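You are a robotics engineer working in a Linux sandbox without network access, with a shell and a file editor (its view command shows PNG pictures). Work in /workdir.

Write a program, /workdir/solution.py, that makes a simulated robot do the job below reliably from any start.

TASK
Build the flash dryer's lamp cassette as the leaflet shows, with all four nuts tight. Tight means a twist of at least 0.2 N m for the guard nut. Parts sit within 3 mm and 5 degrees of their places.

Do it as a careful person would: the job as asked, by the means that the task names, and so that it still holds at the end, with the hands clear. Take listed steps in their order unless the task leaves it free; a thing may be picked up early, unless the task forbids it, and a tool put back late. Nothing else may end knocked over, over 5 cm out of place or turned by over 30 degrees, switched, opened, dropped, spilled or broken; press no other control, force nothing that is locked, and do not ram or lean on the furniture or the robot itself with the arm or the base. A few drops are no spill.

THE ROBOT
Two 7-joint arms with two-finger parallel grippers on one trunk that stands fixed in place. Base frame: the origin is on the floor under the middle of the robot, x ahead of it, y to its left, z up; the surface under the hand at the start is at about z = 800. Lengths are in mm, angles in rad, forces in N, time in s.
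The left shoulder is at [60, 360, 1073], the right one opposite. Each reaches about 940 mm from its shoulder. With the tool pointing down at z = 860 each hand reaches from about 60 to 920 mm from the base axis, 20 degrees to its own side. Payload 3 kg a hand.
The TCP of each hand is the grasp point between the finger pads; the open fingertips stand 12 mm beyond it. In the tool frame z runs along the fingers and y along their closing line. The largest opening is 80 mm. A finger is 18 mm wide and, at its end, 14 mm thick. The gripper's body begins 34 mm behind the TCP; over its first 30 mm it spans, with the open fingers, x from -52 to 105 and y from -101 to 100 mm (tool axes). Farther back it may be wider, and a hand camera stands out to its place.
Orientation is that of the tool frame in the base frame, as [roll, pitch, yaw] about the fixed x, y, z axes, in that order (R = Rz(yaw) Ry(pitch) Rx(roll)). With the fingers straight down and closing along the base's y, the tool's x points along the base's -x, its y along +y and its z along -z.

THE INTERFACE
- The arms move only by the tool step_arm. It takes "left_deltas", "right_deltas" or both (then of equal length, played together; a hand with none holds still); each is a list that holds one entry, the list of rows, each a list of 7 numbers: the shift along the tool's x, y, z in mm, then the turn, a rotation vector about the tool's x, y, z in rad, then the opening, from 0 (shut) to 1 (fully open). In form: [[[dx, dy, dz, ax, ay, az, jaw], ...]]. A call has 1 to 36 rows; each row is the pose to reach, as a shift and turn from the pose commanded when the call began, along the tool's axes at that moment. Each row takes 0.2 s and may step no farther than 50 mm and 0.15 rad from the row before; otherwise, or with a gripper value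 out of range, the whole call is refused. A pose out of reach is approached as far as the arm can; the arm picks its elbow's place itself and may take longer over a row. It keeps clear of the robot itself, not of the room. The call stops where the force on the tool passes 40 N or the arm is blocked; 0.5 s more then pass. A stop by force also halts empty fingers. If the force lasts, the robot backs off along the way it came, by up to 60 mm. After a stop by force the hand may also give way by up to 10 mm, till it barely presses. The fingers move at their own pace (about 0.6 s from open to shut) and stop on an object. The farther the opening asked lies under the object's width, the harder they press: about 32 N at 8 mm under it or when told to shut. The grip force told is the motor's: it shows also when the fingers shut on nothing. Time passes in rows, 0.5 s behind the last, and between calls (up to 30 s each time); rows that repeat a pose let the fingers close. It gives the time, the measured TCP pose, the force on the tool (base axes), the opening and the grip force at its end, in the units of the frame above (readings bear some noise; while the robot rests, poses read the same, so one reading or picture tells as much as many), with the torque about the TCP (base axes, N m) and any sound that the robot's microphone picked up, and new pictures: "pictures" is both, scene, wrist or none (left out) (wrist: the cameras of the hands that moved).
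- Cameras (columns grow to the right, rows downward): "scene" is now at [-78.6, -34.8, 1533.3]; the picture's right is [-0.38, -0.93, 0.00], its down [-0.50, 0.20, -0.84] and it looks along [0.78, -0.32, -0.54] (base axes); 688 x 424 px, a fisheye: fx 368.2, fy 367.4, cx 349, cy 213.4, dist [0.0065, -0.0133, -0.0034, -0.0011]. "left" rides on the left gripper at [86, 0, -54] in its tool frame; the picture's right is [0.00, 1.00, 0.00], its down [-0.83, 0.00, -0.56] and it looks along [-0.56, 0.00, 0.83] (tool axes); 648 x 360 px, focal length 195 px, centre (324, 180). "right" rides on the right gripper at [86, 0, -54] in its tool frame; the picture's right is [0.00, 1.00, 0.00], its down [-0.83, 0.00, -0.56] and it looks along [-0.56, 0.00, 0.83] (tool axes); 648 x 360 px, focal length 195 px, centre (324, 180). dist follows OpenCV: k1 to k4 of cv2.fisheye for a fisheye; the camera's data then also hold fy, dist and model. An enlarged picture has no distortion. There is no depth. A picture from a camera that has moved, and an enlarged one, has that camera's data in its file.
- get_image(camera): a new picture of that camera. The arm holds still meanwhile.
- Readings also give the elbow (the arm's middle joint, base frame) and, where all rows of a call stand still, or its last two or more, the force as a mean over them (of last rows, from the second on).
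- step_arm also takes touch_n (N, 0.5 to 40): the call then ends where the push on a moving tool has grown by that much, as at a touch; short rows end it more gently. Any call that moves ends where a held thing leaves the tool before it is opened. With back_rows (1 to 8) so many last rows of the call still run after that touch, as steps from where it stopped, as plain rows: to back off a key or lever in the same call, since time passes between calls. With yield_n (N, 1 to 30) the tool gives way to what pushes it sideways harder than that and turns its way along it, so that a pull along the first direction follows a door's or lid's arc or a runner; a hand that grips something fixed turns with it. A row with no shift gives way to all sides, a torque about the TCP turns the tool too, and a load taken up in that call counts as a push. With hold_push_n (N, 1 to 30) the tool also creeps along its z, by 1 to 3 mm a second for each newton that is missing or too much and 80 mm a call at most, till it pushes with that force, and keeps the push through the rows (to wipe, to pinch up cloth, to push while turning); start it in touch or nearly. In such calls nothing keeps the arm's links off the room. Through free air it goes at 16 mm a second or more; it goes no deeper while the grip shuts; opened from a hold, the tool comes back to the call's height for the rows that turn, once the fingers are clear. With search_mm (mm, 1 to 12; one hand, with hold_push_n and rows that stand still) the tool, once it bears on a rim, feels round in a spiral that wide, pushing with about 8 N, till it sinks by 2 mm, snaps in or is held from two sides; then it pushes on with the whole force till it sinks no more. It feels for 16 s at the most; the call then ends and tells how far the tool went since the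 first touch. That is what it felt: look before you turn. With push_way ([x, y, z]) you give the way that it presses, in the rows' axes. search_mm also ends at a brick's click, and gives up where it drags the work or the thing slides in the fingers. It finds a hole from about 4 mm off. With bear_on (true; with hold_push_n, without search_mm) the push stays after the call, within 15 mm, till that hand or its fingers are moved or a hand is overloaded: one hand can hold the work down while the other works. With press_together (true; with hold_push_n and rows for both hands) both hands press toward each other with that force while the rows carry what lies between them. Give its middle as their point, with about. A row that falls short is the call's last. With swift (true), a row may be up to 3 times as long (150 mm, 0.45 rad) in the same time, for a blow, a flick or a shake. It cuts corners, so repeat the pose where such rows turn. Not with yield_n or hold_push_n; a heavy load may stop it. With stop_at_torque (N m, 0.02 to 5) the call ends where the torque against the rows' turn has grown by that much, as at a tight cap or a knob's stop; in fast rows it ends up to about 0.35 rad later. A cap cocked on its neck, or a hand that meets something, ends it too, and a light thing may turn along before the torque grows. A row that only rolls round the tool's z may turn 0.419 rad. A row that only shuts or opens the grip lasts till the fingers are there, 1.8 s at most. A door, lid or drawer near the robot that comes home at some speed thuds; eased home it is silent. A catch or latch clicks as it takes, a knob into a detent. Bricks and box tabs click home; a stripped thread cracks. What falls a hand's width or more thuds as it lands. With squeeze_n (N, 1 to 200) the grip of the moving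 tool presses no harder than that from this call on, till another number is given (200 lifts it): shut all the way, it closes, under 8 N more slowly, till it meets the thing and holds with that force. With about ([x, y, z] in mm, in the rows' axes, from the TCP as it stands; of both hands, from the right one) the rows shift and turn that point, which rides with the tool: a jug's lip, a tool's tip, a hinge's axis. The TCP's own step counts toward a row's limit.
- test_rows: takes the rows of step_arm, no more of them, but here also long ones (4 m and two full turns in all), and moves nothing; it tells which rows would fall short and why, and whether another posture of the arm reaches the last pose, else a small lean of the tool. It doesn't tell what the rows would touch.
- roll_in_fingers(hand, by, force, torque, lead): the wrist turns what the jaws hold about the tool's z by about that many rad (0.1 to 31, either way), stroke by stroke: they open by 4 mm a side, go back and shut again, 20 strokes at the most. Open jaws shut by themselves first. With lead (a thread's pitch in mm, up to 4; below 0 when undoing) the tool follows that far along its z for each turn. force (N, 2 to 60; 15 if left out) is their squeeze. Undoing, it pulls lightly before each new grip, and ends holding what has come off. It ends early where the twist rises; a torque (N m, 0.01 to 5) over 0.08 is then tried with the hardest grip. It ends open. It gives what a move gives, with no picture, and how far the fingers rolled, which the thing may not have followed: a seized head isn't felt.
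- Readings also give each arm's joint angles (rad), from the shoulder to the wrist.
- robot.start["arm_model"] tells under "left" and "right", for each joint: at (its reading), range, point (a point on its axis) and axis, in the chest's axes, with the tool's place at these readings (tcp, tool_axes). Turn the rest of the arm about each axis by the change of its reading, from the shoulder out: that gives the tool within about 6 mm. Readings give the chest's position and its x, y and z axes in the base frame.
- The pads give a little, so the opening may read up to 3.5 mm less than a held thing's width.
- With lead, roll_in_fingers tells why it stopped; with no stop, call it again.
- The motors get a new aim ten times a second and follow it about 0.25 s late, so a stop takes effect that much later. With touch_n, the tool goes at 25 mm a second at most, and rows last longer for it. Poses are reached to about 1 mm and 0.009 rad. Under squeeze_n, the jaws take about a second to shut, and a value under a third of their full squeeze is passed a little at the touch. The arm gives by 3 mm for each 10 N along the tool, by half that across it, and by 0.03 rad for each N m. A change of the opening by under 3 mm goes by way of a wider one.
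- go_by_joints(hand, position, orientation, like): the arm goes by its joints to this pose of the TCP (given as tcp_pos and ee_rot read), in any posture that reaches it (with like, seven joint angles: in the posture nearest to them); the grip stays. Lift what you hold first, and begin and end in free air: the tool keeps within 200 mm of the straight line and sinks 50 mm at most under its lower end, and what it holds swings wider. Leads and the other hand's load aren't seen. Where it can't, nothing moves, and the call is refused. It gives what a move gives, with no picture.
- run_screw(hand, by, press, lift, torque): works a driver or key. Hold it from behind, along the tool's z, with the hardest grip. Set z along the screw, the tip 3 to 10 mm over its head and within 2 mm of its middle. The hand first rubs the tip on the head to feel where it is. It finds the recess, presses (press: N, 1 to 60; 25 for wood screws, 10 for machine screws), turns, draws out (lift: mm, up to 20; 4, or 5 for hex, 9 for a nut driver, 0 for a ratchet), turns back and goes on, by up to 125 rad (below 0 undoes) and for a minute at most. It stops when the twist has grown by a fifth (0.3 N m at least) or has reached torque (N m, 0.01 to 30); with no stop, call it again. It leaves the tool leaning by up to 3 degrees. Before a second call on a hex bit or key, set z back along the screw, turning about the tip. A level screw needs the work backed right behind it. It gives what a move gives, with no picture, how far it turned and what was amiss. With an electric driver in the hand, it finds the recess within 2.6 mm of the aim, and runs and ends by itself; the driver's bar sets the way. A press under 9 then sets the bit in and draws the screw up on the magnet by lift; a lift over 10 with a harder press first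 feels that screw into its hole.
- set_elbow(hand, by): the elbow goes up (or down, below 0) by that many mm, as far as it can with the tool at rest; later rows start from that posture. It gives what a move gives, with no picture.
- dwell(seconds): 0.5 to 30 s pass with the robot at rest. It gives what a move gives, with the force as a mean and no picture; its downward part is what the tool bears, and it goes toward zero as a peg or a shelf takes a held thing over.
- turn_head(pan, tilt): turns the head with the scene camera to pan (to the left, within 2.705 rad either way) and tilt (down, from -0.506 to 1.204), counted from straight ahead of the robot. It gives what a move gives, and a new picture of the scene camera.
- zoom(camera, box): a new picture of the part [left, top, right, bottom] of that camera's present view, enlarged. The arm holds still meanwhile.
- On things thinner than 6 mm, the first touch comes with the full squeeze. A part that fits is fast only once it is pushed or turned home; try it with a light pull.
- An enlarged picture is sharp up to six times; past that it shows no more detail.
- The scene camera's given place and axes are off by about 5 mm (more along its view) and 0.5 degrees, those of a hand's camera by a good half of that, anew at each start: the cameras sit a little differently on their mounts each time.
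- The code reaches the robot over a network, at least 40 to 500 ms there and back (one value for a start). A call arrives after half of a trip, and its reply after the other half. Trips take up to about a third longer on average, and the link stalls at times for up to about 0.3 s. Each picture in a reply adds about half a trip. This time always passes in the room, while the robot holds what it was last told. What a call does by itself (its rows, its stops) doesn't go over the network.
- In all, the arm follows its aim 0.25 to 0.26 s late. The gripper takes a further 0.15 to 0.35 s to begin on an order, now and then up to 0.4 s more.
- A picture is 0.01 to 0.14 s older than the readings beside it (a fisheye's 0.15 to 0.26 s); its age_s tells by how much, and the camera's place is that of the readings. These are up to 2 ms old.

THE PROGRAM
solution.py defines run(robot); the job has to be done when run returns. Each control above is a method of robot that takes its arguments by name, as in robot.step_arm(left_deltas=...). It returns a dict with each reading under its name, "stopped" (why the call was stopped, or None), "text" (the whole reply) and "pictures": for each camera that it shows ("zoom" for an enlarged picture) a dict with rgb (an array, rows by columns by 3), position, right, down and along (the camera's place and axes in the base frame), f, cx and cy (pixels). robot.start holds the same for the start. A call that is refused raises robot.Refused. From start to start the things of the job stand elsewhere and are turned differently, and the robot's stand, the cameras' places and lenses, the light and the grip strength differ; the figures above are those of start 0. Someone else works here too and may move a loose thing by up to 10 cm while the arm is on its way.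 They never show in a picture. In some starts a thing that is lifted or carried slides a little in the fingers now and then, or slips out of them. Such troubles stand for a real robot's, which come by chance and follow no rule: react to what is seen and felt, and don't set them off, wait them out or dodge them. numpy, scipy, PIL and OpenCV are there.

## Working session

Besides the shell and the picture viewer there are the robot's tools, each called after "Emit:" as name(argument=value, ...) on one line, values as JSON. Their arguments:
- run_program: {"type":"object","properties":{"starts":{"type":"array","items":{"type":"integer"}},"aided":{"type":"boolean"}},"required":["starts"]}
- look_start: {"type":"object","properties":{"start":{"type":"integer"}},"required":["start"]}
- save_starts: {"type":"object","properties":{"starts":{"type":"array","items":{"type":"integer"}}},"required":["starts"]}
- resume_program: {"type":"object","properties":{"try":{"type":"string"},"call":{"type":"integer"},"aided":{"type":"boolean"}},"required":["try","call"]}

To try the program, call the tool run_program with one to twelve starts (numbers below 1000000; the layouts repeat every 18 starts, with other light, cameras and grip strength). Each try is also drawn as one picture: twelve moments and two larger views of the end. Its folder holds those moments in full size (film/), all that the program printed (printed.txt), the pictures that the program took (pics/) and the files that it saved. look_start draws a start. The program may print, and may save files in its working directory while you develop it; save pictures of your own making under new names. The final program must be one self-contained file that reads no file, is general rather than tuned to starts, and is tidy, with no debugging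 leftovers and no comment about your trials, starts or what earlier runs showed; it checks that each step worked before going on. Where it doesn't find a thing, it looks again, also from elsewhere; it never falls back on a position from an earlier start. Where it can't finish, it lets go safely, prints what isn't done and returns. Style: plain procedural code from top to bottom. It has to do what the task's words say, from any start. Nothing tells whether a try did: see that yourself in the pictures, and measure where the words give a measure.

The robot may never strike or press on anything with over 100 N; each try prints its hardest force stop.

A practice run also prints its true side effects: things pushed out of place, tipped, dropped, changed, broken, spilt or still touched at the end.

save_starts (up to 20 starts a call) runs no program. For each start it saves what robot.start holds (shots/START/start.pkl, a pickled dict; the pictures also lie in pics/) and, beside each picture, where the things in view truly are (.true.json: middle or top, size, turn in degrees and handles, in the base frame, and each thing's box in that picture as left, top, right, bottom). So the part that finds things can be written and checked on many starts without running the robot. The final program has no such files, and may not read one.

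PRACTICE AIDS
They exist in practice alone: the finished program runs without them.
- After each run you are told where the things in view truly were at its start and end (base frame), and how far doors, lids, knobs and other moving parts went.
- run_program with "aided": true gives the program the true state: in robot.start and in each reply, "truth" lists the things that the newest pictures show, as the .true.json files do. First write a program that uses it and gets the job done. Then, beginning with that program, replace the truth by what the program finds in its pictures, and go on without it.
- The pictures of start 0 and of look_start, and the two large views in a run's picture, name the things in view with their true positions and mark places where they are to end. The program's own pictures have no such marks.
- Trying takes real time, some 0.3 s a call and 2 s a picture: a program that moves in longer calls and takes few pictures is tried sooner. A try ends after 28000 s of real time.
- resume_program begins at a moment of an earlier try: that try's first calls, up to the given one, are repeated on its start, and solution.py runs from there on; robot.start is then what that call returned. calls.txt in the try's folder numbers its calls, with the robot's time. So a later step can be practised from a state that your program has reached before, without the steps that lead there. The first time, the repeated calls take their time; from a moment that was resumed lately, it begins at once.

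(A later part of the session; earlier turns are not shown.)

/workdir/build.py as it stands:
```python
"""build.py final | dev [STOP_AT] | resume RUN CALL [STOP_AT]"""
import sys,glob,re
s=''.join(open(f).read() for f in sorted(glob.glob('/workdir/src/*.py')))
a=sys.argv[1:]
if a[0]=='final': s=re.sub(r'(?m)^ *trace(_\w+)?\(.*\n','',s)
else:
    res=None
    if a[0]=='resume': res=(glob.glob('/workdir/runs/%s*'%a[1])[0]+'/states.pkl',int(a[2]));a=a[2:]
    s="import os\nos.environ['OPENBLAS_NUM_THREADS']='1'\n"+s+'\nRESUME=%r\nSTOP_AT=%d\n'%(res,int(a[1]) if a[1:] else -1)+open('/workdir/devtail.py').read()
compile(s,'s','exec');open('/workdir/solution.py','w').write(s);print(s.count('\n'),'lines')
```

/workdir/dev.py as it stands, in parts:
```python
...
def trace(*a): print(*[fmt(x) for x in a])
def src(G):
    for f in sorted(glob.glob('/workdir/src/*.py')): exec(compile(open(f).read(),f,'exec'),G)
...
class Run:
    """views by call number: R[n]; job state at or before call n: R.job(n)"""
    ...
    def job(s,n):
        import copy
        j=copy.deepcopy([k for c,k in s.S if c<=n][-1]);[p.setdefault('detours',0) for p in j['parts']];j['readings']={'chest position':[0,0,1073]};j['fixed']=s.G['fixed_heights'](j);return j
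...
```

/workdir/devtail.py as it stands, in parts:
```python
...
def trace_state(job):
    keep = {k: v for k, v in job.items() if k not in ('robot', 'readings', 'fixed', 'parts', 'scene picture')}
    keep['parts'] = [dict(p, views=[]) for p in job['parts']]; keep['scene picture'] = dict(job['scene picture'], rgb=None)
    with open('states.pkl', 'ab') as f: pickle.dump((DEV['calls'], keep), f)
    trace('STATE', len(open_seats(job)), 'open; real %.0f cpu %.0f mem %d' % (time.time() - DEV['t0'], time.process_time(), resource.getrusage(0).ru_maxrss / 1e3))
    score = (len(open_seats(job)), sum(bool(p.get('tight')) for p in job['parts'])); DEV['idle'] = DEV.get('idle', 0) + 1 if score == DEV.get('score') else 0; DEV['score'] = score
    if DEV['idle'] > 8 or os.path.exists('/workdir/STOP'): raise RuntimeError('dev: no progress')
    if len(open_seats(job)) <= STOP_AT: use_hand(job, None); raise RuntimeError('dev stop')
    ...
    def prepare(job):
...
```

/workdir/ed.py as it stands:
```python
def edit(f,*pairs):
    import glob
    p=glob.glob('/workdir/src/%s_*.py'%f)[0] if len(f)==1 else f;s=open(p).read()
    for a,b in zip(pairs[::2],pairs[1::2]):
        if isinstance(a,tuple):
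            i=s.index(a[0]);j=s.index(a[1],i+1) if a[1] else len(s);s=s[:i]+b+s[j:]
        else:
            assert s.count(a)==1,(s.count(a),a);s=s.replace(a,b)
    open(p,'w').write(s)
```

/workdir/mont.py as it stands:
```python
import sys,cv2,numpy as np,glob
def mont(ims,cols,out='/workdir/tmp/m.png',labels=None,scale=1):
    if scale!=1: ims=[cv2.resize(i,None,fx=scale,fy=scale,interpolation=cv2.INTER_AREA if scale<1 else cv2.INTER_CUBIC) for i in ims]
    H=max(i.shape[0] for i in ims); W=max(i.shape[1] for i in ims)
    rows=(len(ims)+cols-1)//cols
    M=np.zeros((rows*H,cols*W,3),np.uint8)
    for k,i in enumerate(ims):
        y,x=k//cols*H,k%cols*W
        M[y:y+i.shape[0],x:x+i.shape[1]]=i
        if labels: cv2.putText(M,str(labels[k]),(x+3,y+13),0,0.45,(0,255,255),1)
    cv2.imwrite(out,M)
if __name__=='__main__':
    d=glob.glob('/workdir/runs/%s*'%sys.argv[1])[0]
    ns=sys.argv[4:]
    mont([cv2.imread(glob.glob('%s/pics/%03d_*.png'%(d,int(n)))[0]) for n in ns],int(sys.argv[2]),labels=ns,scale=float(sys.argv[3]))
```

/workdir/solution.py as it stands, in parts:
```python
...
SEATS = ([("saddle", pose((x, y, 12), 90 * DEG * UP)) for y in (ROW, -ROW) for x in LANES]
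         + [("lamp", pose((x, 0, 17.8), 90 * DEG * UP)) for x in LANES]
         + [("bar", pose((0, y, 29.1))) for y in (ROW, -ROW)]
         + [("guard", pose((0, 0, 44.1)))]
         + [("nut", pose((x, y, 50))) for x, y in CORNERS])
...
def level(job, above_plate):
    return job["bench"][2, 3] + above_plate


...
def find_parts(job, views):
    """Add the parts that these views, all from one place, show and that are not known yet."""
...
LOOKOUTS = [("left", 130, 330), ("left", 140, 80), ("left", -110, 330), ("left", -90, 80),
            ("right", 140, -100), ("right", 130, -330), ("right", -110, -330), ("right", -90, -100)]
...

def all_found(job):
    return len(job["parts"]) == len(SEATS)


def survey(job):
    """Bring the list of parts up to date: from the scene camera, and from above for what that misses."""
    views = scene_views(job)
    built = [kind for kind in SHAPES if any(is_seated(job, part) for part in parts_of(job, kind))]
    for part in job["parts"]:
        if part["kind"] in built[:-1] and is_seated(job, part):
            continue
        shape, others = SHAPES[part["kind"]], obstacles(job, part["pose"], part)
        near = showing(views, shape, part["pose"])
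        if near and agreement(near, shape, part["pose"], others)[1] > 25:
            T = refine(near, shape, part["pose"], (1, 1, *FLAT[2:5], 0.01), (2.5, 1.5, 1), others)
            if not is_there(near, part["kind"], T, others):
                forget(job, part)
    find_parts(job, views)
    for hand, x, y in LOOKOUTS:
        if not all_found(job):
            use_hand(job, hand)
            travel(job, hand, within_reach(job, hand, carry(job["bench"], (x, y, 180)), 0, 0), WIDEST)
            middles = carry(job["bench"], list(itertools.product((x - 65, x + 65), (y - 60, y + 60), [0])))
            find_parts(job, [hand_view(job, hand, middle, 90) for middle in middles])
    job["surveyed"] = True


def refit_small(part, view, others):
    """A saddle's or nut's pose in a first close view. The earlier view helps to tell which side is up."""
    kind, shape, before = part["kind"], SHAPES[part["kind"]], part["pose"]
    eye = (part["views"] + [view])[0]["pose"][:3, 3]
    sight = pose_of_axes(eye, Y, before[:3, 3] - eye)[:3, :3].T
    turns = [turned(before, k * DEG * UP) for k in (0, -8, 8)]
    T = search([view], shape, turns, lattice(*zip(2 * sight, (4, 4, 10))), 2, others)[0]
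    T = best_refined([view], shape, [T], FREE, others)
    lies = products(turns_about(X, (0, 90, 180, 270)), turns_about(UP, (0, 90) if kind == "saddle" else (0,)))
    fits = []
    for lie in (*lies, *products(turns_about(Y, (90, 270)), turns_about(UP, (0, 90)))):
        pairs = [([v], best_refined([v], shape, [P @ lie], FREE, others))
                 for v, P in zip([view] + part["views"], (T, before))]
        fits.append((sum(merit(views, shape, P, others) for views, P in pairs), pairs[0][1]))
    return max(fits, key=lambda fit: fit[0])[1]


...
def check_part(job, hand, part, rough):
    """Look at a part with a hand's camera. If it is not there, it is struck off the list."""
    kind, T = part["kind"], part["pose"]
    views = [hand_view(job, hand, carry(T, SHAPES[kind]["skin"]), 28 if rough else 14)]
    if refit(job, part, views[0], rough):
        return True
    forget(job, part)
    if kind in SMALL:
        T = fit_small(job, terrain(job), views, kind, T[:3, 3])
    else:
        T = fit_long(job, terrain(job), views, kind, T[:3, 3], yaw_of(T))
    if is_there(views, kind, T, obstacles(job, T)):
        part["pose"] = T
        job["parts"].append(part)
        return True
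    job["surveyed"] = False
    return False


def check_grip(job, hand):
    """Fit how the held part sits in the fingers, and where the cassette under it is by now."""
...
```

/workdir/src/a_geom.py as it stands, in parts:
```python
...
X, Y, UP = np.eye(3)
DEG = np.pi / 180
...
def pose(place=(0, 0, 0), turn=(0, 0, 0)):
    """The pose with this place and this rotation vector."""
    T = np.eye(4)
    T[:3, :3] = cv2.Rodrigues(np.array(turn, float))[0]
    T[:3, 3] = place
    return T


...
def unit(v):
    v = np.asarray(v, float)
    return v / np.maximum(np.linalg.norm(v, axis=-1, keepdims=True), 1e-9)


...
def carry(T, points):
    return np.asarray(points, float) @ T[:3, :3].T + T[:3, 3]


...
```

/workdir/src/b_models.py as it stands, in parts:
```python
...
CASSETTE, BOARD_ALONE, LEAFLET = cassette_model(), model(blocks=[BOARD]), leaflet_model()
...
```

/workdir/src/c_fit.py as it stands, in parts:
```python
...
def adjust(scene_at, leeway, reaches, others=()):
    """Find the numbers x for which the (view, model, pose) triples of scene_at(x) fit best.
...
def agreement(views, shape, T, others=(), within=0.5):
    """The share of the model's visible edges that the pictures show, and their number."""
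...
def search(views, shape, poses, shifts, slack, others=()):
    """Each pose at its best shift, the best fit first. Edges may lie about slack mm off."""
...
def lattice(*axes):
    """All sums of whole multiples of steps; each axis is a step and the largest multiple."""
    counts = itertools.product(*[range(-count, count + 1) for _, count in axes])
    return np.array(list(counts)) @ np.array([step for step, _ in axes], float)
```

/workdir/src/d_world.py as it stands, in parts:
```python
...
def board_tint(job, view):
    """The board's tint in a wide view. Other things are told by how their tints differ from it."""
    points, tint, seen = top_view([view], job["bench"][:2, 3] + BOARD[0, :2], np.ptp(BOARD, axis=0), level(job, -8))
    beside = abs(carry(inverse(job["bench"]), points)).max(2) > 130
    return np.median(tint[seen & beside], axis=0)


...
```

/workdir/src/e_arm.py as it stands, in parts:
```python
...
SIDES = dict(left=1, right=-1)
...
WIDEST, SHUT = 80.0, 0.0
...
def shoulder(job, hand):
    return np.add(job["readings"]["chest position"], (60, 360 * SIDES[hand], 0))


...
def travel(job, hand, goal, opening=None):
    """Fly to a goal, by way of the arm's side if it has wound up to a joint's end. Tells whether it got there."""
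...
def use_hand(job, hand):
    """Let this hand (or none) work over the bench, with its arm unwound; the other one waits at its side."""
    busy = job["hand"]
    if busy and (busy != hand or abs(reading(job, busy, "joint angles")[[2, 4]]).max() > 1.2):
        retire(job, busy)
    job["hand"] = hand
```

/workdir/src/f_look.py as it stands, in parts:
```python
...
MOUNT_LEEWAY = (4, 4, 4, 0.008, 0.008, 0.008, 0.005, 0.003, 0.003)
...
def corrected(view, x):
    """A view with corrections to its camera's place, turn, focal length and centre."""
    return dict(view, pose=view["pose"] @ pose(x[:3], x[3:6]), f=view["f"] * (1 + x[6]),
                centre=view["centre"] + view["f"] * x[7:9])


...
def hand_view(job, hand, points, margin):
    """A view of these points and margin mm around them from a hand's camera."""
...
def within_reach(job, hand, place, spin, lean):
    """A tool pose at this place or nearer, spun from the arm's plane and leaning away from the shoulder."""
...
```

View /workdir/runs/027_start35/film.png

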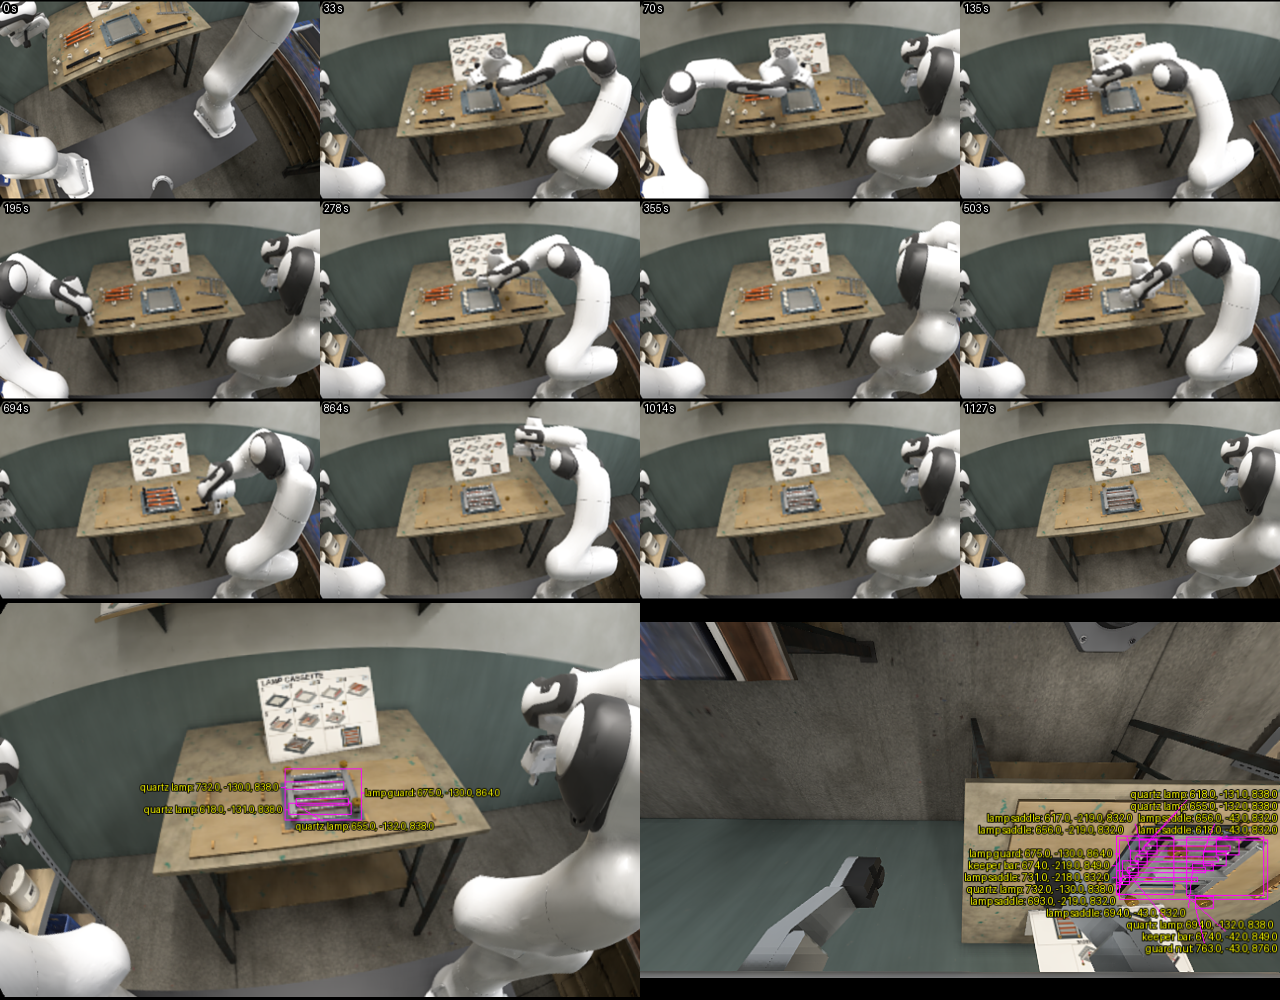

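```bash
cd /workdir && ./lg 027_start40 373 432 "there. saddle\|there. nut\|there. bar\|there. guard" | cut -c1-200; grep "leaflet\|calibrated" runs/027_start40/log.txt | cut -c1-200; cat t30.py
```

```text
373 800   refit lamp <864.1 79.6 806.5 y90.8 t0.0> -> <864.1 79.4 806.6 y90.6 t0.4> 122
373 800   rests <864.0 79.7 806.5 y90.8 t0.0> True False 117
373 800    there? lamp <864.0 79.7 806.5 y90.8 t0.0> 0.91 152 0.93
373 800 FREE lamp <864.0 79.7 806.5 y90.8 t0.0> (right <865.8 -42.9 820.7 y-2.9 t150.0> <865.2 2.1 820.7 y-2.9 t150.0>)
374 811   travel left <380.0 640.0 1080.0 y180.0 t180.0> q (-0.67 -0.38 -0.05 2.44 -0.02 1.08 -0.70) (23.40 338 1398)
376 820   travel right <865.8 -42.9 870.3 y-2.9 t150.0> q (0.14 1.14 0.37 1.04 -0.37 0.50 -2.66) (374 -284 1134)
379 827   pushed (0.09 -0.23 -0.84) (-0.50 -0.60 -0.60)
383 839   travel right <380.0 -640.0 1080.0 y180.0 t180.0> q (-0.69 -0.38 -0.03 2.44 -0.01 1.08 -0.71) (27.50 -340 1397)
385 848   travel left <863.6 119.4 935.7 y-16.7 t160.0> q (0.06 0.98 0.38 1.07 -0.40 0.81 -2.98) (361 309 1184)
386 848   refit lamp <863.6 119.4 805.7 y90.8 t0.0> -> <862.9 119.6 806.4 y90.2 t0.0> -20.18
386 848   rests <862.9 119.5 806.5 y90.2 t0.0> True False -19.65
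386 848    there? lamp <862.9 119.5 806.5 y90.2 t0.0> 0.40 174 0.00
386 848    there? lamp <858.0 106.9 806.5 y92.0 t0.0> 0.34 130 0.00
386 848 STATE 8 open; real 615 cpu 77 mem 465
387 857   travel left <380.0 640.0 1080.0 y180.0 t180.0> q (-0.71 -0.38 -0.01 2.45 0.00 1.07 -0.72) (28.90 334 1398)
395 858    there? lamp <732.1 -179.3 838.1 y90.0 t0.0> 0.85 359 0.93
395 858    there? lamp <694.1 -181.3 838.1 y-89.9 t10.0> 0.77 412 0.93
395 858    there? lamp <657.1 -181.7 838.1 y-90.0 t7.5> 0.80 414 0.92
395 858    there? lamp <890.3 104.4 806.5 y84.7 t0.0> 0.58 205 0.97
395 858 STATE 8 open; real 628 cpu 78 mem 465
396 872   travel left <866.4 111.8 936.5 y-17.1 t160.0> q (0.08 1.01 0.38 1.00 -0.40 0.84 -2.98) (365 306 1176)
397 872   refit lamp <890.3 104.4 806.5 y84.7 t0.0> -> <889.6 104.5 806.7 y84.5 t0.4> 73.71
397 872   rests <889.6 104.7 806.5 y84.6 t0.0> True False 78.64
397 872    there? lamp <889.6 104.7 806.5 y84.6 t0.0> 0.96 174 0.94
398 875   travel left <866.4 111.8 876.5 y-17.1 t160.0> q (0.09 1.09 0.36 1.01 -0.43 0.75 -2.97) (373 303 1148)
399 875   refit lamp <889.6 104.7 806.5 y84.6 t0.0> -> <889.6 104.6 806.9 y84.5 t0.5> 150
399 875   rests <889.5 104.9 806.5 y84.6 t0.0> True False 146
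399 875    there? lamp <889.5 104.9 806.5 y84.6 t0.0> 0.96 164 0.94
399 875 FREE lamp <889.5 104.9 806.5 y84.6 t0.0> (left <907.7 103.2 817.8 y-5.4 t145.0> <882.8 105.5 817.8 y-5.4 t145.0>)
400 887   travel left <907.7 103.2 870.3 y-5.4 t145.0> q (0.20 1.21 0.18 0.88 -0.51 0.50 -2.64) (376 280 1110)
403 893   pushed (-1.20 0.30 -0.12) (0.40 -0.50 1.00)
406 899   travel left <868.4 107.0 936.4 y-17.4 t160.0> q (0.09 1.02 0.39 0.99 -0.43 0.84 -2.98) (365 301 1173)
407 899   refit lamp <868.4 107.0 806.4 y84.6 t0.0> -> <874.1 105.5 806.6 y87.3 t0.5> 62.04
407 899   rests <874.1 105.8 806.5 y87.5 t0.0> True False 53.36
407 899    there? lamp <874.1 105.8 806.5 y87.5 t0.0> 0.87 176 0.95
408 902   travel left <868.4 107.0 876.4 y-17.4 t160.0> q (0.10 1.13 0.37 0.96 -0.44 0.77 -2.97) (375 298 1142)
409 902   refit lamp <874.1 105.8 806.5 y87.5 t0.0> -> <874.2 105.6 807.0 y87.4 t0.3> 124
409 902   rests <874.0 105.9 806.5 y87.4 t0.0> True False 125
409 902    there? lamp <874.0 105.9 806.5 y87.4 t0.0> 0.94 162 0.93
409 902 STATE 8 open; real 652 cpu 85 mem 465
409 902 PLAN left lamp <874.0 105.9 806.5 y87.4 t0.0> <876.4 200.9 817.4 y86.6 t168.8> 16.00 False 24.50
410 910   travel left <876.4 200.9 917.4 y86.6 t168.8> q (0.10 1.07 0.16 0.85 -0.08 1.05 -1.42) (374 314 1154)
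411 910   refit lamp <874.0 105.9 806.5 y87.4 t0.0> -> <874.0 103.1 803.7 y87.4 t1.3> 52.49
411 910   rests <874.1 106.1 806.5 y87.5 t0.0> False True 46.65
411 910    there? lamp <874.1 106.1 806.5 y87.5 t0.0> 0.81 174 0.89
412 914   travel left <876.4 201.1 870.3 y86.6 t168.8> q (0.10 1.14 0.15 0.84 -0.08 0.98 -1.43) (376 314 1130)
413 914   refit lamp <874.1 106.1 806.5 y87.5 t0.0> -> <874.1 105.6 806.5 y87.5 t0.3> 115
413 914   rests <874.1 105.9 806.5 y87.5 t0.0> True False 106
413 914    there? lamp <874.1 105.9 806.5 y87.5 t0.0> 0.87 175 0.84
413 914  replan (<876.4 200.9 817.4 y86.6 t168.8> <-93.7 0.0 19.3 y180.0 t175.0> 16.00 False 24.50)
415 918     ! step_arm touch 4 
415 918   at part (-3.32 -1.31 11.22) (0.70 0.10 -0.60)
416 920 STATE 8 open; real 663 cpu 86 mem 465
417 926   travel left <380.0 640.0 1080.0 y180.0 t180.0> q (-0.46 -0.39 -0.24 2.44 -0.10 1.10 -0.64) (7.70 355 1397)
425 928    there? lamp <732.1 -179.3 838.1 y90.0 t0.0> 0.85 359 0.93
425 928    there? lamp <694.1 -181.4 838.1 y-89.9 t10.0> 0.76 412 0.93
425 928    there? lamp <657.1 -181.7 838.1 y-90.0 t7.5> 0.79 414 0.92
425 928    there? lamp <874.4 105.6 806.5 y87.0 t0.0> 0.75 229 0.95
425 928 STATE 8 open; real 673 cpu 87 mem 465
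425 928 PLAN left lamp <874.1 105.9 806.5 y87.5 t0.0> <876.4 200.9 817.4 y86.6 t168.8> 16.00 False 26.99
426 938   travel left <876.4 200.9 917.4 y86.6 t168.8> q (0.02 1.10 0.35 0.83 -0.28 1.06 -1.36) (375 326 1149)
427 938   refit lamp <874.1 105.9 806.5 y87.5 t0.0> -> <874.1 102.9 803.4 y87.5 t1.2> 47.71
427 938   rests <874.0 105.9 806.5 y87.4 t0.0> False True 51.58
427 938    there? lamp <874.0 105.9 806.5 y87.4 t0.0> 0.86 161 0.89
428 941   travel left <876.2 200.9 870.3 y86.6 t168.8> q (0.02 1.15 0.34 0.84 -0.28 1.00 -1.35) (379 325 1128)
429 941   refit lamp <874.0 105.9 806.5 y87.4 t0.0> -> <873.9 104.5 805.5 y87.4 t0.7> 119
429 941   rests <873.9 106.1 806.5 y87.4 t0.0> True False 107
429 941    there? lamp <873.9 106.1 806.5 y87.4 t0.0> 0.89 181 0.84
429 941  replan (<876.3 201.0 817.4 y86.6 t168.8> <-93.7 0.0 19.3 y180.0 t175.0> 16.00 False 26.49)
431 946     ! step_arm touch 4 
431 946   at part (-2.07 0.16 11.32) (0.20 -0.30 -0.30)
432 947 STATE 8 open; real 683 cpu 89 mem 465
8 12 leaflet (0.99 224) <270.4 -89.4 -17.3 y7.3 t31.9>
16 36 calibrated right (-2.53 -0.94 -2.03) (-2.81 -2.35 -3.37 2.82 -0.47 0.98) <674.9 -180.5 819.8 y-0.0 t0.0> ((0.82 886) (0.67 1007) (0.85 891) (0.86 939))
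26 74 calibrated left (1.29 0.14 -1.81) (0.23 -1.01 1.05 1.81 -2.13 2.18) <674.8 -180.5 820.3 y0.0 t0.0> ((0.79 875) (0.75 999) (0.89 849) (0.85 941))
31 90 leaflet (1.00 223) <272.8 -88.5 -16.9 y6.9 t29.8>
from dev import *
src(globals())
import sys
R=Run(globals(),sys.argv[1]); job=R.job(int(sys.argv[2]))
g=terrain(job)[0]
im=cv2.applyColorMap(np.clip((g-790)*3,0,255).astype('uint8'),cv2.COLORMAP_TURBO)[::-1,::-1][200:780].copy()
cv2.imwrite('tmp/m.png',im)
for p in job['parts']:
    if not is_seated(job,p): trace(p['kind'],p['pose'],p['tries'])
```

View /workdir/runs/027_start40/film.png

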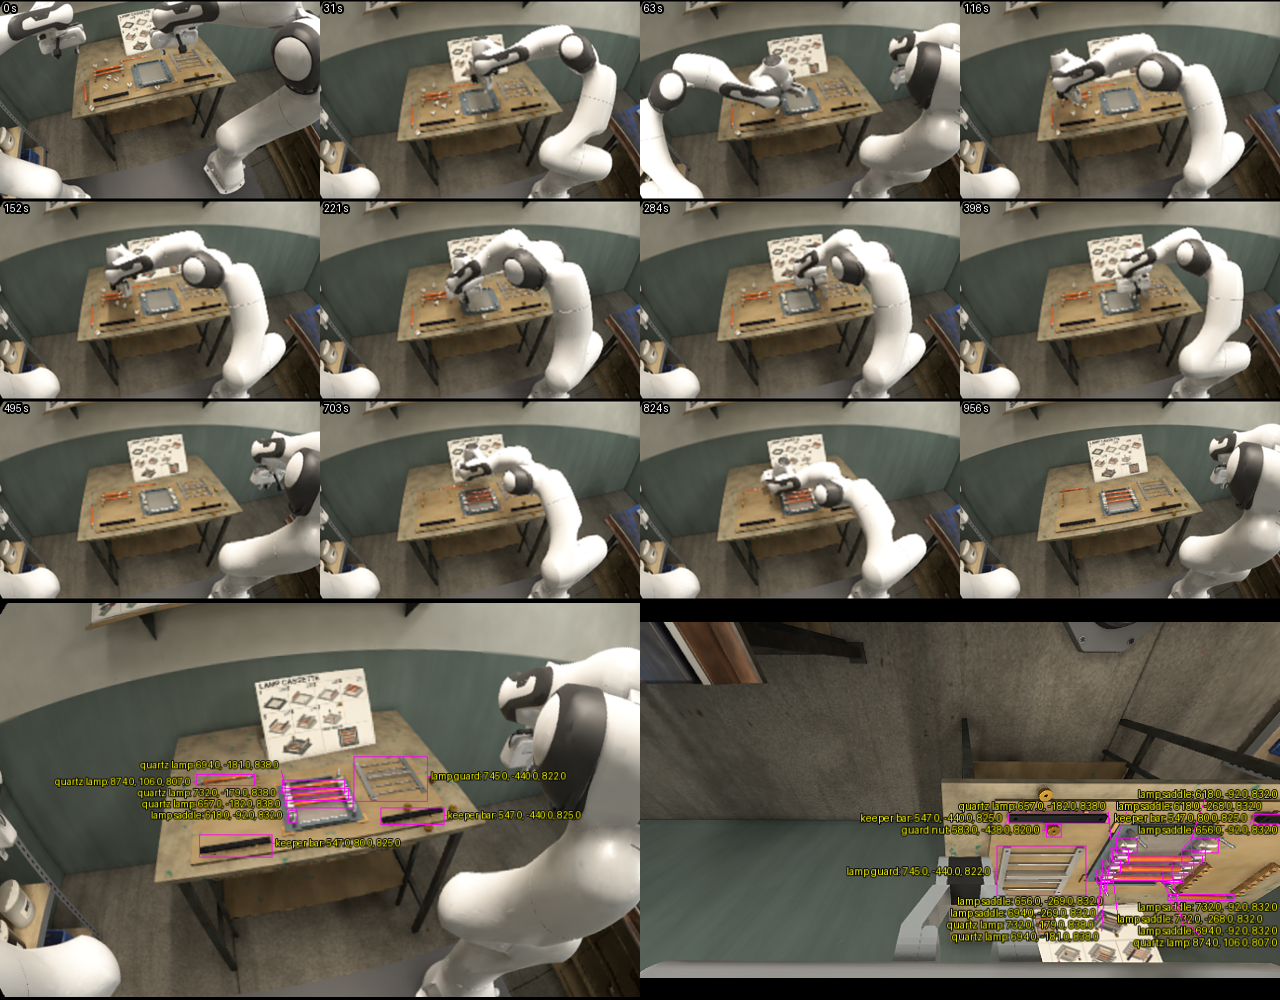

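```bash
cd /workdir
grep -h calibrated runs/02[1257]_*/log.txt | awk '{$1="";$2="";$3=""; print}' | cut -c1-150; nproc
```

```text
   right (-2.85 1.99 0.90) (-3.59 1.81 3.22 -1.02 0.56 2.30) <725.1 -80.2 819.4 y0.0 t0.0> ((0.84 869) (0.73 998) (0.83 851) (0.84 917))
   left (0.50 -1.11 -6.80) (-2.60 1.11 -2.57 1.95 -1.00 1.85) <725.2 -80.2 819.7 y0.1 t0.0> ((0.79 863) (0.74 1011) (0.88 858) (0.88 948))
   right (0.99 1.14 0.23) (-1.47 -3.90 9.17 2.36 1.72 2.47) <674.8 -180.1 820.1 y-0.3 t0.0> ((0.92 886) (0.80 1026) (0.91 878) (0.92 900))
   left (-0.64 1.15 2.14) (-4.27 1.55 -6.02 1.25 -1.14 0.27) <674.9 -180.2 819.7 y0.0 t0.0> ((0.79 847) (0.81 984) (0.90 843) (0.88 952))
   right (1.89 -0.42 2.46) (-1.28 1.09 1.95 1.22 1.54 1.57) <674.7 -130.2 819.9 y-0.0 t0.0> ((0.89 832) (0.72 992) (0.85 897) (0.88 903))
   left (0.08 -1.65 -0.82) (0.90 -2.65 2.13 -0.23 -0.76 0.17) <674.8 -130.2 820.0 y-0.0 t0.0> ((0.79 861) (0.76 1011) (0.86 875) (0.83 971))
   right (-3.24 0.35 -6.00) (2.70 2.69 1.07 1.16 0.31 3.42) <725.3 -30.2 820.2 y0.1 t0.0> ((0.85 862) (0.70 976) (0.89 902) (0.90 925))
   left (-0.75 1.75 0.03) (0.99 -1.10 -0.34 1.05 -0.01 3.09) <725.2 -29.9 819.6 y-0.1 t0.0> ((0.83 858) (0.75 993) (0.89 854) (0.86 954))
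   right (-0.93 2.33 -3.17) (-0.58 -0.10 0.95 -0.22 1.24 0.74) <674.8 -29.7 820.2 y0.1 t0.0> ((0.84 880) (0.75 974) (0.85 862) (0.91 921))
   left (0.80 0.90 4.62) (-5.19 2.94 -5.27 1.59 -1.41 -0.40) <674.8 -29.9 819.5 y0.3 t0.0> ((0.79 851) (0.78 1005) (0.88 848) (0.87 963))
   right (0.16 -0.76 3.41) (1.21 0.57 -0.43 0.03 0.60 0.05) <674.9 -80.2 819.6 y-0.2 t0.0> ((0.85 851) (0.78 985) (0.87 875) (0.89 917))
   left (1.04 -2.28 4.26) (-0.95 0.09 5.68 -0.34 -0.75 1.18) <674.8 -80.1 820.1 y-0.3 t0.0> ((0.78 867) (0.73 993) (0.86 852) (0.83 971))
   right (-2.81 2.21 0.51) (-3.13 2.57 1.59 0.15 0.96 2.70) <725.1 -80.3 819.5 y0.1 t0.0> ((0.83 847) (0.73 997) (0.84 856) (0.85 929))
   left (0.51 -1.34 -6.31) (-3.11 0.46 -2.38 0.39 -1.49 1.82) <725.1 -80.4 819.7 y0.1 t0.0> ((0.79 855) (0.74 1010) (0.90 862) (0.87 962))
   right (1.67 -0.65 2.79) (-0.78 1.66 1.03 1.23 1.06 1.00) <674.8 -130.1 819.5 y0.0 t0.0> ((0.89 831) (0.73 986) (0.85 896) (0.89 912))
   left (-0.37 -1.60 -0.84) (1.13 -1.89 0.51 -0.06 -1.88 0.27) <674.7 -130.1 820.0 y0.1 t0.0> ((0.79 855) (0.72 1012) (0.86 863) (0.83 967))
   right (0.12 0.33 0.90) (-1.72 1.37 -7.02 0.11 -0.29 0.02) <674.9 -30.4 819.3 y0.1 t0.0> ((0.81 874) (0.77 991) (0.90 828) (0.92 960))
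   left (2.80 0.14 5.37) (-2.06 -2.10 -3.61 1.65 -1.67 0.90) <674.9 -30.5 819.5 y0.1 t0.0> ((0.81 859) (0.79 977) (0.89 853) (0.89 963))
   right (3.43 -1.40 -3.43) (1.97 -0.81 -4.33 -0.38 -0.28 -0.59) <675.0 -80.4 819.1 y0.2 t0.0> ((0.85 874) (0.70 1002) (0.87 859) (0.85 942))
   left (1.53 0.27 3.24) (5.25 -2.54 4.43 0.47 -0.72 1.15) <674.8 -80.3 819.9 y-0.2 t0.0> ((0.79 855) (0.80 983) (0.87 845) (0.88 953))
   right (-0.19 -0.25 3.14) (5.88 -3.57 0.87 2.32 0.66 -0.30) <674.9 -80.4 819.4 y0.1 t0.0> ((0.88 862) (0.76 1004) (0.86 840) (0.89 934))
   left (0.84 0.74 2.15) (-6.09 -1.12 -0.70 1.43 -1.80 0.63) <674.9 -80.4 819.6 y0.0 t0.0> ((0.83 849) (0.80 998) (0.90 872) (0.90 953))
   right (-3.14 1.21 0.85) (-3.57 5.06 -0.02 -1.25 -0.55 0.17) <674.9 -30.2 819.5 y-0.1 t0.0> ((0.83 808) (0.71 935) (0.81 890) (0.83 920))
   left (-1.90 -0.78 -3.87) (-6.08 -4.80 2.62 0.50 -0.36 0.70) <675.0 -30.4 819.2 y-0.1 t0.0> ((0.80 881) (0.76 998) (0.89 859) (0.87 951))
   right (-2.47 0.31 6.70) (0.11 -1.92 -1.48 2.31 1.42 -0.18) <674.7 -130.3 819.3 y0.1 t0.0> ((0.85 820) (0.72 1012) (0.88 869) (0.89 931))
   left (3.10 0.17 -3.65) (2.14 2.32 -1.23 0.96 -1.12 1.44) <674.8 -130.5 819.5 y0.0 t0.0> ((0.81 865) (0.83 987) (0.89 872) (0.90 955))
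   right (-0.98 -0.57 -1.61) (2.09 -4.87 1.26 0.76 1.30 1.64) <675.0 -130.3 820.2 y-0.3 t0.0> ((0.84 877) (0.67 1005) (0.86 884) (0.86 917))
   left (-0.94 -1.80 2.23) (-8.04 -0.06 0.39 0.77 -1.29 1.22) <675.2 -130.3 819.7 y0.0 t0.0> ((0.79 861) (0.79 989) (0.88 843) (0.87 967))
   right (-0.34 -2.75 -5.29) (-0.05 -1.81 5.90 0.11 0.57 1.33) <675.0 -80.3 819.6 y0.1 t0.0> ((0.82 883) (0.70 986) (0.88 871) (0.91 966))
   left (0.40 2.06 -6.93) (-2.55 1.64 0.77 -0.15 -0.90 0.69) <675.0 -80.3 819.7 y0.0 t0.0> ((0.80 852) (0.74 1013) (0.89 859) (0.88 947))
   right (0.48 -2.29 -4.56) (-0.24 1.05 -0.89 1.12 1.37 0.30) <674.8 19.5 820.3 y-0.1 t0.0> ((0.82 851) (0.71 978) (0.87 916) (0.90 949))
   left (-2.75 0.40 1.74) (4.91 4.49 2.37 1.97 -1.32 2.10) <675.1 19.8 820.2 y-0.0 t0.0> ((0.84 876) (0.82 960) (0.92 856) (0.92 961))
   right (0.32 0.49 -7.29) (-6.30 5.18 -3.79 1.60 1.31 1.56) <674.8 -30.3 820.2 y0.0 t0.0> ((0.84 873) (0.73 980) (0.90 875) (0.90 930))
   left (-0.87 1.73 2.34) (0.29 -2.86 -3.50 2.69 -1.24 1.28) <674.9 -30.2 820.1 y0.2 t0.0> ((0.82 847) (0.75 973) (0.91 864) (0.90 949))
   right (-1.76 -0.05 -8.84) (-0.06 -4.63 0.26 1.35 -0.67 0.94) <674.7 20.0 820.5 y-0.2 t0.0> ((0.76 873) (0.70 1010) (0.88 869) (0.87 965))
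   left (-0.15 1.47 0.14) (-0.34 -3.70 -1.96 0.64 -0.54 1.56) <675.2 20.2 819.6 y0.0 t0.0> ((0.81 858) (0.71 993) (0.88 866) (0.83 951))
   right (3.47 -1.00 0.40) (-3.13 2.39 4.59 0.81 -0.04 2.13) <675.0 -30.0 820.4 y0.0 t0.0> ((0.84 856) (0.73 993) (0.89 818) (0.90 953))
   left (0.53 2.19 -1.23) (0.33 0.66 -0.34 -0.25 -0.57 1.41) <675.3 -30.0 819.6 y-0.0 t0.0> ((0.83 866) (0.75 1002) (0.89 859) (0.89 944))
   right (0.99 0.78 3.07) (1.04 -1.04 1.52 1.45 2.26 2.75) <674.9 -130.1 819.7 y-0.3 t0.0> ((0.83 857) (0.69 1021) (0.88 859) (0.88 934))
   left (-0.90 2.69 -3.12) (-2.56 -2.13 -1.92 1.42 -0.79 -0.19) <674.8 -130.1 819.7 y0.0 t0.0> ((0.84 869) (0.79 1012) (0.89 843) (0.89 946))
   right (-0.14 0.91 -6.90) (-3.17 -3.39 4.28 -0.33 0.54 -0.89) <674.7 -30.7 819.8 y-0.3 t0.0> ((0.85 879) (0.73 985) (0.84 901) (0.92 939))
   left (-1.30 2.15 1.85) (-8.13 -0.17 -0.35 0.80 -1.71 1.83) <674.6 -30.6 820.2 y-0.0 t0.0> ((0.78 844) (0.76 978) (0.90 852) (0.89 943))
   right (-2.53 -0.94 -2.03) (-2.81 -2.35 -3.37 2.82 -0.47 0.98) <674.9 -180.5 819.8 y-0.0 t0.0> ((0.82 886) (0.67 1007) (0.85 891) (0.86 939))
   left (1.29 0.14 -1.81) (0.23 -1.01 1.05 1.81 -2.13 2.18) <674.8 -180.5 820.3 y0.0 t0.0> ((0.79 875) (0.75 999) (0.89 849) (0.85 941))
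   right (4.34 -0.28 2.32) (0.56 0.98 2.57 0.81 1.61 2.49) <725.1 -30.4 819.7 y-0.2 t0.0> ((0.84 862) (0.75 980) (0.88 881) (0.90 953))
   left (-0.41 -2.49 -5.38) (1.76 13.85 -25.31 -3.53 -5.23 5.84) <723.9 -30.6 818.9 y1.6 t0.0> ((0.33 882) (0.50 1023) (0.84 889) (0.81 960))
   right (-1.62 -0.93 0.18) (-2.19 3.45 4.13 0.18 1.52 0.96) <675.1 -79.6 819.8 y0.0 t0.0> ((0.82 867) (0.80 978) (0.91 883) (0.91 953))
   left (-1.44 -0.33 1.88) (3.55 -4.67 -3.27 -0.15 -0.53 0.99) <675.1 -79.8 819.7 y-0.1 t0.0> ((0.79 847) (0.77 1001) (0.88 834) (0.87 964))
2
```

```bash
cd /workdir && python3 - <<'EOF'
from ed import edit
edit('f', ('def calibrate_hand(job, hand):','def scene_views'), '''def fit_mount(views, bench, depth):
    """Fit a hand camera's corrections and the cassette's pose, from a guess of how far forward the camera sits.

    Gives also how well the worst view then agrees.
    """
    first = depth * np.eye(9)[2]
    rough = search([corrected(view, first) for view in views], CASSETTE, [bench], lattice((3 * X, 8), (3 * Y, 8)), 6)[0]

    def scene_at(x):
        return [(corrected(view, first + x[:9]), CASSETTE, rough @ pose(x[9:12], x[12] * UP)) for view in views]

    x = adjust(scene_at, (*MOUNT_LEEWAY, 6, 6, 2, 0.02), (8, 7, 6, 5, 4, 3, 2, 1.5, 1, 1))
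    return min(agreement([view], shape, T)[0] for view, shape, T in scene_at(x)), first + x[:9], scene_at(x)[0][2]


def calibrate_hand(job, hand):
    """Look at the cassette from all sides, and fit how the camera sits. Tells whether that worked."""
    use_hand(job, hand)
    middle = job["bench"][:3, 3]
    outward = unit((middle - shoulder(job, hand)) * (1, 1, 0))
    views = []
    for spin, lean, short in ((85, 0, 10), (0, 25, 90), (-90, 0, 10), (-180, 25, 20)):
        T = within_reach(job, hand, middle - short * outward + 125 * UP, spin * SIDES[hand] * DEG, lean * DEG)
        travel(job, hand, T, WIDEST)
        views.append(hand_view(job, hand, carry(job["bench"], CASSETTE["skin"]), 8))
    share, correction, bench = max((fit_mount(views, job["bench"], depth) for depth in (0, -5, 5, -10, 10)),
                                   key=lambda fit: fit[0])
    trace('calibrated', hand, correction[:3], correction[3:9] * 1000, bench, share)
    if share < 0.55:
        return False
    job["corrections"][hand], job["bench"] = correction, bench
    job["board tints"][hand] = np.median([board_tint(job, corrected(view, correction)) for view in views], axis=0)
    return True


''')
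EOF
cat > t40.py <<'EOF'
import os;os.environ['OPENBLAS_NUM_THREADS']='1'
from dev import *
src(globals())
import sys,time
rng=np.random.default_rng(int(sys.argv[1]))
for d in sorted(glob.glob('runs/02[57]_*'))[int(sys.argv[1])%2::2]:
    R=Run(globals(),d[5:]); job=R.job(60)
    for hand in SIDES:
        ns=[n for n,v in R.V.items() if v['camera']==hand][:4]
        c=job['corrections'][hand]
        for rep in range(2):
            e=rng.normal(size=9)*np.array([2.5,2.5,6,.005,.005,.005,.002,.001,.001])
            views=[corrected(R[n],c-e) for n in ns]
            if d.endswith('48') and rep==0: views=[R[n] for n in ns]
            b=job['bench']@pose((*rng.normal(size=2)*6,0),rng.normal()*0.012*UP) if hand=='right' else job['bench']
            t=time.time();F=[fit_mount(views,b,dp) for dp in (0,-5,5,-10,10)]
            best=max(F,key=lambda f:f[0])
            trace(d[9:],hand[0],np.round(e[:3]).astype(int),[f[0] for f in F],best[2],int(time.time()-t))
EOF
python3 t40.py 0 > tmp/a0.txt & python3 t40.py 1 > tmp/a1.txt; wait; cat tmp/a0.txt tmp/a1.txt
```

```text
start21 l (0 0 4) (0.81 0.81 0.81 0.81 0.81) <674.9 -80.4 819.6 y0.0 t0.0> 1
start21 l (-3 -2 0) (0.81 0.81 0.81 0.80 0.81) <674.9 -80.4 819.6 y-0.0 t0.0> 1
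start21 r (1 3 -1) (0.77 0.76 0.76 0.76 0.76) <674.9 -80.3 819.4 y0.1 t0.0> 1
start21 r (-3 -1 -1) (0.76 0.76 0.76 0.76 0.76) <674.9 -80.3 819.4 y0.1 t0.0> 1
start26 l (3 2 2) (0.81 0.81 0.81 0.81 0.81) <674.8 -130.5 819.5 y0.0 t0.0> 1
start26 l (-3 0 4) (0.82 0.82 0.81 0.27 0.81) <674.8 -130.5 819.5 y0.0 t0.0> 1
start26 r (-1 -3 10) (0.72 0.26 0.72 0.24 0.72) <674.7 -130.3 819.4 y0.1 t0.0> 1
start26 r (3 -2 11) (0.72 0.27 0.72 0.24 0.72) <674.7 -130.3 819.3 y0.1 t0.0> 1
start28 l (-3 2 3) (0.74 0.74 0.74 0.74 0.74) <675.0 -80.3 819.7 y0.0 t0.0> 1
start28 l (-2 1 6) (0.74 0.74 0.74 0.33 0.74) <675.0 -80.3 819.7 y0.0 t0.0> 1
start28 r (0 -3 5) (0.70 0.70 0.70 0.70 0.70) <675.0 -80.3 819.6 y0.1 t0.0> 1
start28 r (2 -2 9) (0.70 0.70 0.70 0.23 0.70) <675.0 -80.4 819.6 y0.1 t0.0> 1
start31 l (-4 1 -3) (0.75 0.75 0.75 0.75 0.67) <674.8 -30.2 820.1 y0.2 t0.0> 1
start31 l (3 4 7) (0.66 0.34 0.75 0.12 0.75) <674.9 -30.2 820.1 y0.2 t0.0> 1
start31 r (1 -1 -11) (0.73 0.73 0.33 0.74 0.22) <674.8 -30.3 820.2 y0.1 t0.0> 1
start31 r (1 0 -7) (0.73 0.73 0.73 0.73 0.32) <674.8 -30.3 820.2 y0.0 t0.0> 1
start33 l (4 2 6) (0.75 0.75 0.75 0.34 0.75) <675.3 -30.0 819.6 y-0.0 t0.0> 1
start33 l (3 -5 -1) (0.75 0.75 0.75 0.75 0.20) <675.3 -30.0 819.6 y0.0 t0.0> 1
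start33 r (-1 3 2) (0.72 0.72 0.72 0.44 0.72) <675.0 -30.0 820.3 y-0.0 t0.0> 1
start33 r (-1 1 -4) (0.72 0.72 0.72 0.72 0.72) <675.0 -30.0 820.4 y0.0 t0.0> 1
start36 l (0 6 -5) (0.77 0.77 0.77 0.77 0.77) <674.6 -30.6 820.2 y-0.0 t0.0> 1
start36 l (8 0 -12) (0.64 0.77 0.33 0.19 0.17) <674.6 -30.6 820.3 y-0.0 t0.0> 1
start36 r (-1 -3 -4) (0.74 0.74 0.74 0.74 0.29) <674.7 -30.7 819.8 y-0.3 t0.0> 1
start36 r (3 -1 5) (0.74 0.73 0.73 0.39 0.73) <674.7 -30.7 819.8 y-0.3 t0.0> 1
start48 l (3 -2 5) (0.74 0.73 0.74 0.73 0.28) <724.9 -30.3 819.4 y0.1 t0.0> 1
start48 l (-1 -3 -2) (0.75 0.75 0.75 0.75 0.37) <724.9 -30.3 819.3 y0.1 t0.0> 1
start48 r (7 3 -5) (0.75 0.75 0.75 0.75 0.75) <725.1 -30.4 819.7 y-0.2 t0.0> 1
start48 r (-1 -1 -18) (0.48 0.76 0.14 0.76 0.16) <725.1 -30.3 819.7 y-0.2 t0.0> 1
start24 l (1 2 2) (0.76 0.76 0.76 0.76 0.76) <675.0 -30.4 819.2 y-0.1 t0.0> 1
start24 l (1 0 3) (0.76 0.76 0.75 0.76 0.75) <675.0 -30.4 819.2 y-0.1 t0.0> 1
start24 r (-2 -1 0) (0.72 0.73 0.72 0.73 0.72) <674.9 -30.2 819.4 y-0.1 t0.0> 1
start24 r (5 -3 -2) (0.65 0.25 0.71 0.72 0.22) <674.9 -30.2 819.5 y-0.1 t0.0> 1
start27 l (0 -2 -1) (0.79 0.79 0.78 0.79 0.79) <675.2 -130.3 819.7 y-0.0 t0.0> 1
start27 l (-2 2 -3) (0.79 0.79 0.79 0.79 0.79) <675.2 -130.3 819.6 y0.0 t0.0> 1
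start27 r (0 1 -6) (0.67 0.67 0.67 0.67 0.28) <675.0 -130.3 820.2 y-0.3 t0.0> 1
start27 r (-2 2 2) (0.67 0.67 0.67 0.67 0.67) <674.9 -130.3 820.2 y-0.3 t0.0> 1
start29 l (2 2 -4) (0.82 0.81 0.82 0.82 0.82) <675.1 19.8 820.2 y-0.0 t0.0> 1
start29 l (-1 3 -14) (0.82 0.81 0.25 0.81 0.21) <675.1 19.8 820.2 y-0.0 t0.0> 1
start29 r (0 2 7) (0.71 0.71 0.71 0.29 0.71) <674.8 19.5 820.3 y-0.1 t0.0> 1
start29 r (0 0 -4) (0.71 0.71 0.71 0.71 0.71) <674.8 19.5 820.3 y-0.1 t0.0> 1
start32 l (-3 1 -5) (0.71 0.72 0.72 0.72 0.71) <675.2 20.2 819.5 y-0.0 t0.0> 1
start32 l (-2 -1 -6) (0.71 0.71 0.71 0.71 0.52) <675.2 20.2 819.5 y-0.0 t0.0> 1
start32 r (1 -1 -1) (0.70 0.71 0.71 0.71 0.71) <674.7 20.0 820.5 y-0.2 t0.0> 1
start32 r (-3 0 -13) (0.71 0.71 0.30 0.71 0.23) <674.7 20.0 820.5 y-0.2 t0.0> 1
start35 l (-1 0 0) (0.79 0.79 0.80 0.79 0.80) <674.8 -130.1 819.7 y0.0 t0.0> 1
start35 l (-3 2 8) (0.79 0.79 0.79 0.23 0.79) <674.8 -130.1 819.7 y0.0 t0.0> 1
start35 r (-2 0 -9) (0.70 0.70 0.33 0.70 0.30) <674.9 -130.1 819.7 y-0.3 t0.0> 1
start35 r (1 -3 11) (0.70 0.17 0.70 0.27 0.70) <674.9 -130.1 819.6 y-0.3 t0.0> 1
start40 l (1 -2 -1) (0.76 0.75 0.75 0.76 0.76) <674.8 -180.5 820.3 y0.0 t0.0> 1
start40 l (0 -1 5) (0.75 0.75 0.76 0.75 0.76) <674.8 -180.5 820.3 y0.0 t0.0> 1
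start40 r (-3 -2 2) (0.67 0.68 0.68 0.67 0.67) <674.9 -180.5 819.7 y-0.0 t0.0> 1
start40 r (0 0 1) (0.67 0.68 0.67 0.35 0.67) <674.9 -180.5 819.7 y-0.0 t0.0> 1
start55 l (1 -2 4) (0.77 0.77 0.77 0.77 0.77) <675.1 -79.8 819.7 y-0.1 t0.0> 1
start55 l (2 -4 -6) (0.77 0.77 0.78 0.77 0.27) <675.1 -79.8 819.7 y-0.1 t0.0> 1
start55 r (-2 1 -15) (0.40 0.81 0.22 0.81 0.26) <675.1 -79.6 819.7 y-0.0 t0.0> 1
start55 r (-1 1 -5) (0.80 0.80 0.80 0.80 0.42) <675.1 -79.6 819.7 y0.0 t0.0> 1
```

```bash
cd /workdir && python3 - <<'EOF'
from ed import edit
edit('f', ('    for hand, x, y in LOOKOUTS:','def refit_small'), '''    for hand, x, y in LOOKOUTS:
        if len(job["parts"]) < len(SEATS):
            look_around(job, hand, carry(job["bench"], (x, y, 0)))
    job["surveyed"] = True


''', ('def all_found','def survey'), '''def look_around(job, hand, place):
    """Search the bench round a place from above, with a hand's camera."""
    place = np.append(place[:2], level(job, 0))
    use_hand(job, hand)
    travel(job, hand, within_reach(job, hand, place + 180 * UP, 0, 0), WIDEST)
    find_parts(job, [hand_view(job, hand, place + (x, y, 0), 90) for x in (-65, 65) for y in (-60, 60)])


''','''    job["surveyed"] = False
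    return False


def check_grip''','''    look_around(job, hand, part["pose"][:3, 3])
    job["surveyed"] = False
    return False


def check_grip''','''If it is not there, it is struck off the list."""''','''If it is not there, it is struck off the list and sought nearby."""''')
edit('devtail.py',"DEV['idle'] > 8","DEV['idle'] > 20")
EOF
python3 build.py dev && cp solution.py tmp/base.py && cat >> solution.py <<'EOF'
def build(job):
    prepare(job); trace_state(job)
    survey(job); trace_state(job)
    keep=job['parts']
    for hand, x, y in LOOKOUTS:
        job['parts']=keep
        look_around(job, hand, carry(job["bench"], (x, y, 0)))
    trace_state(job)
def report(job): pass
EOF
```

```text
2048 lines
```

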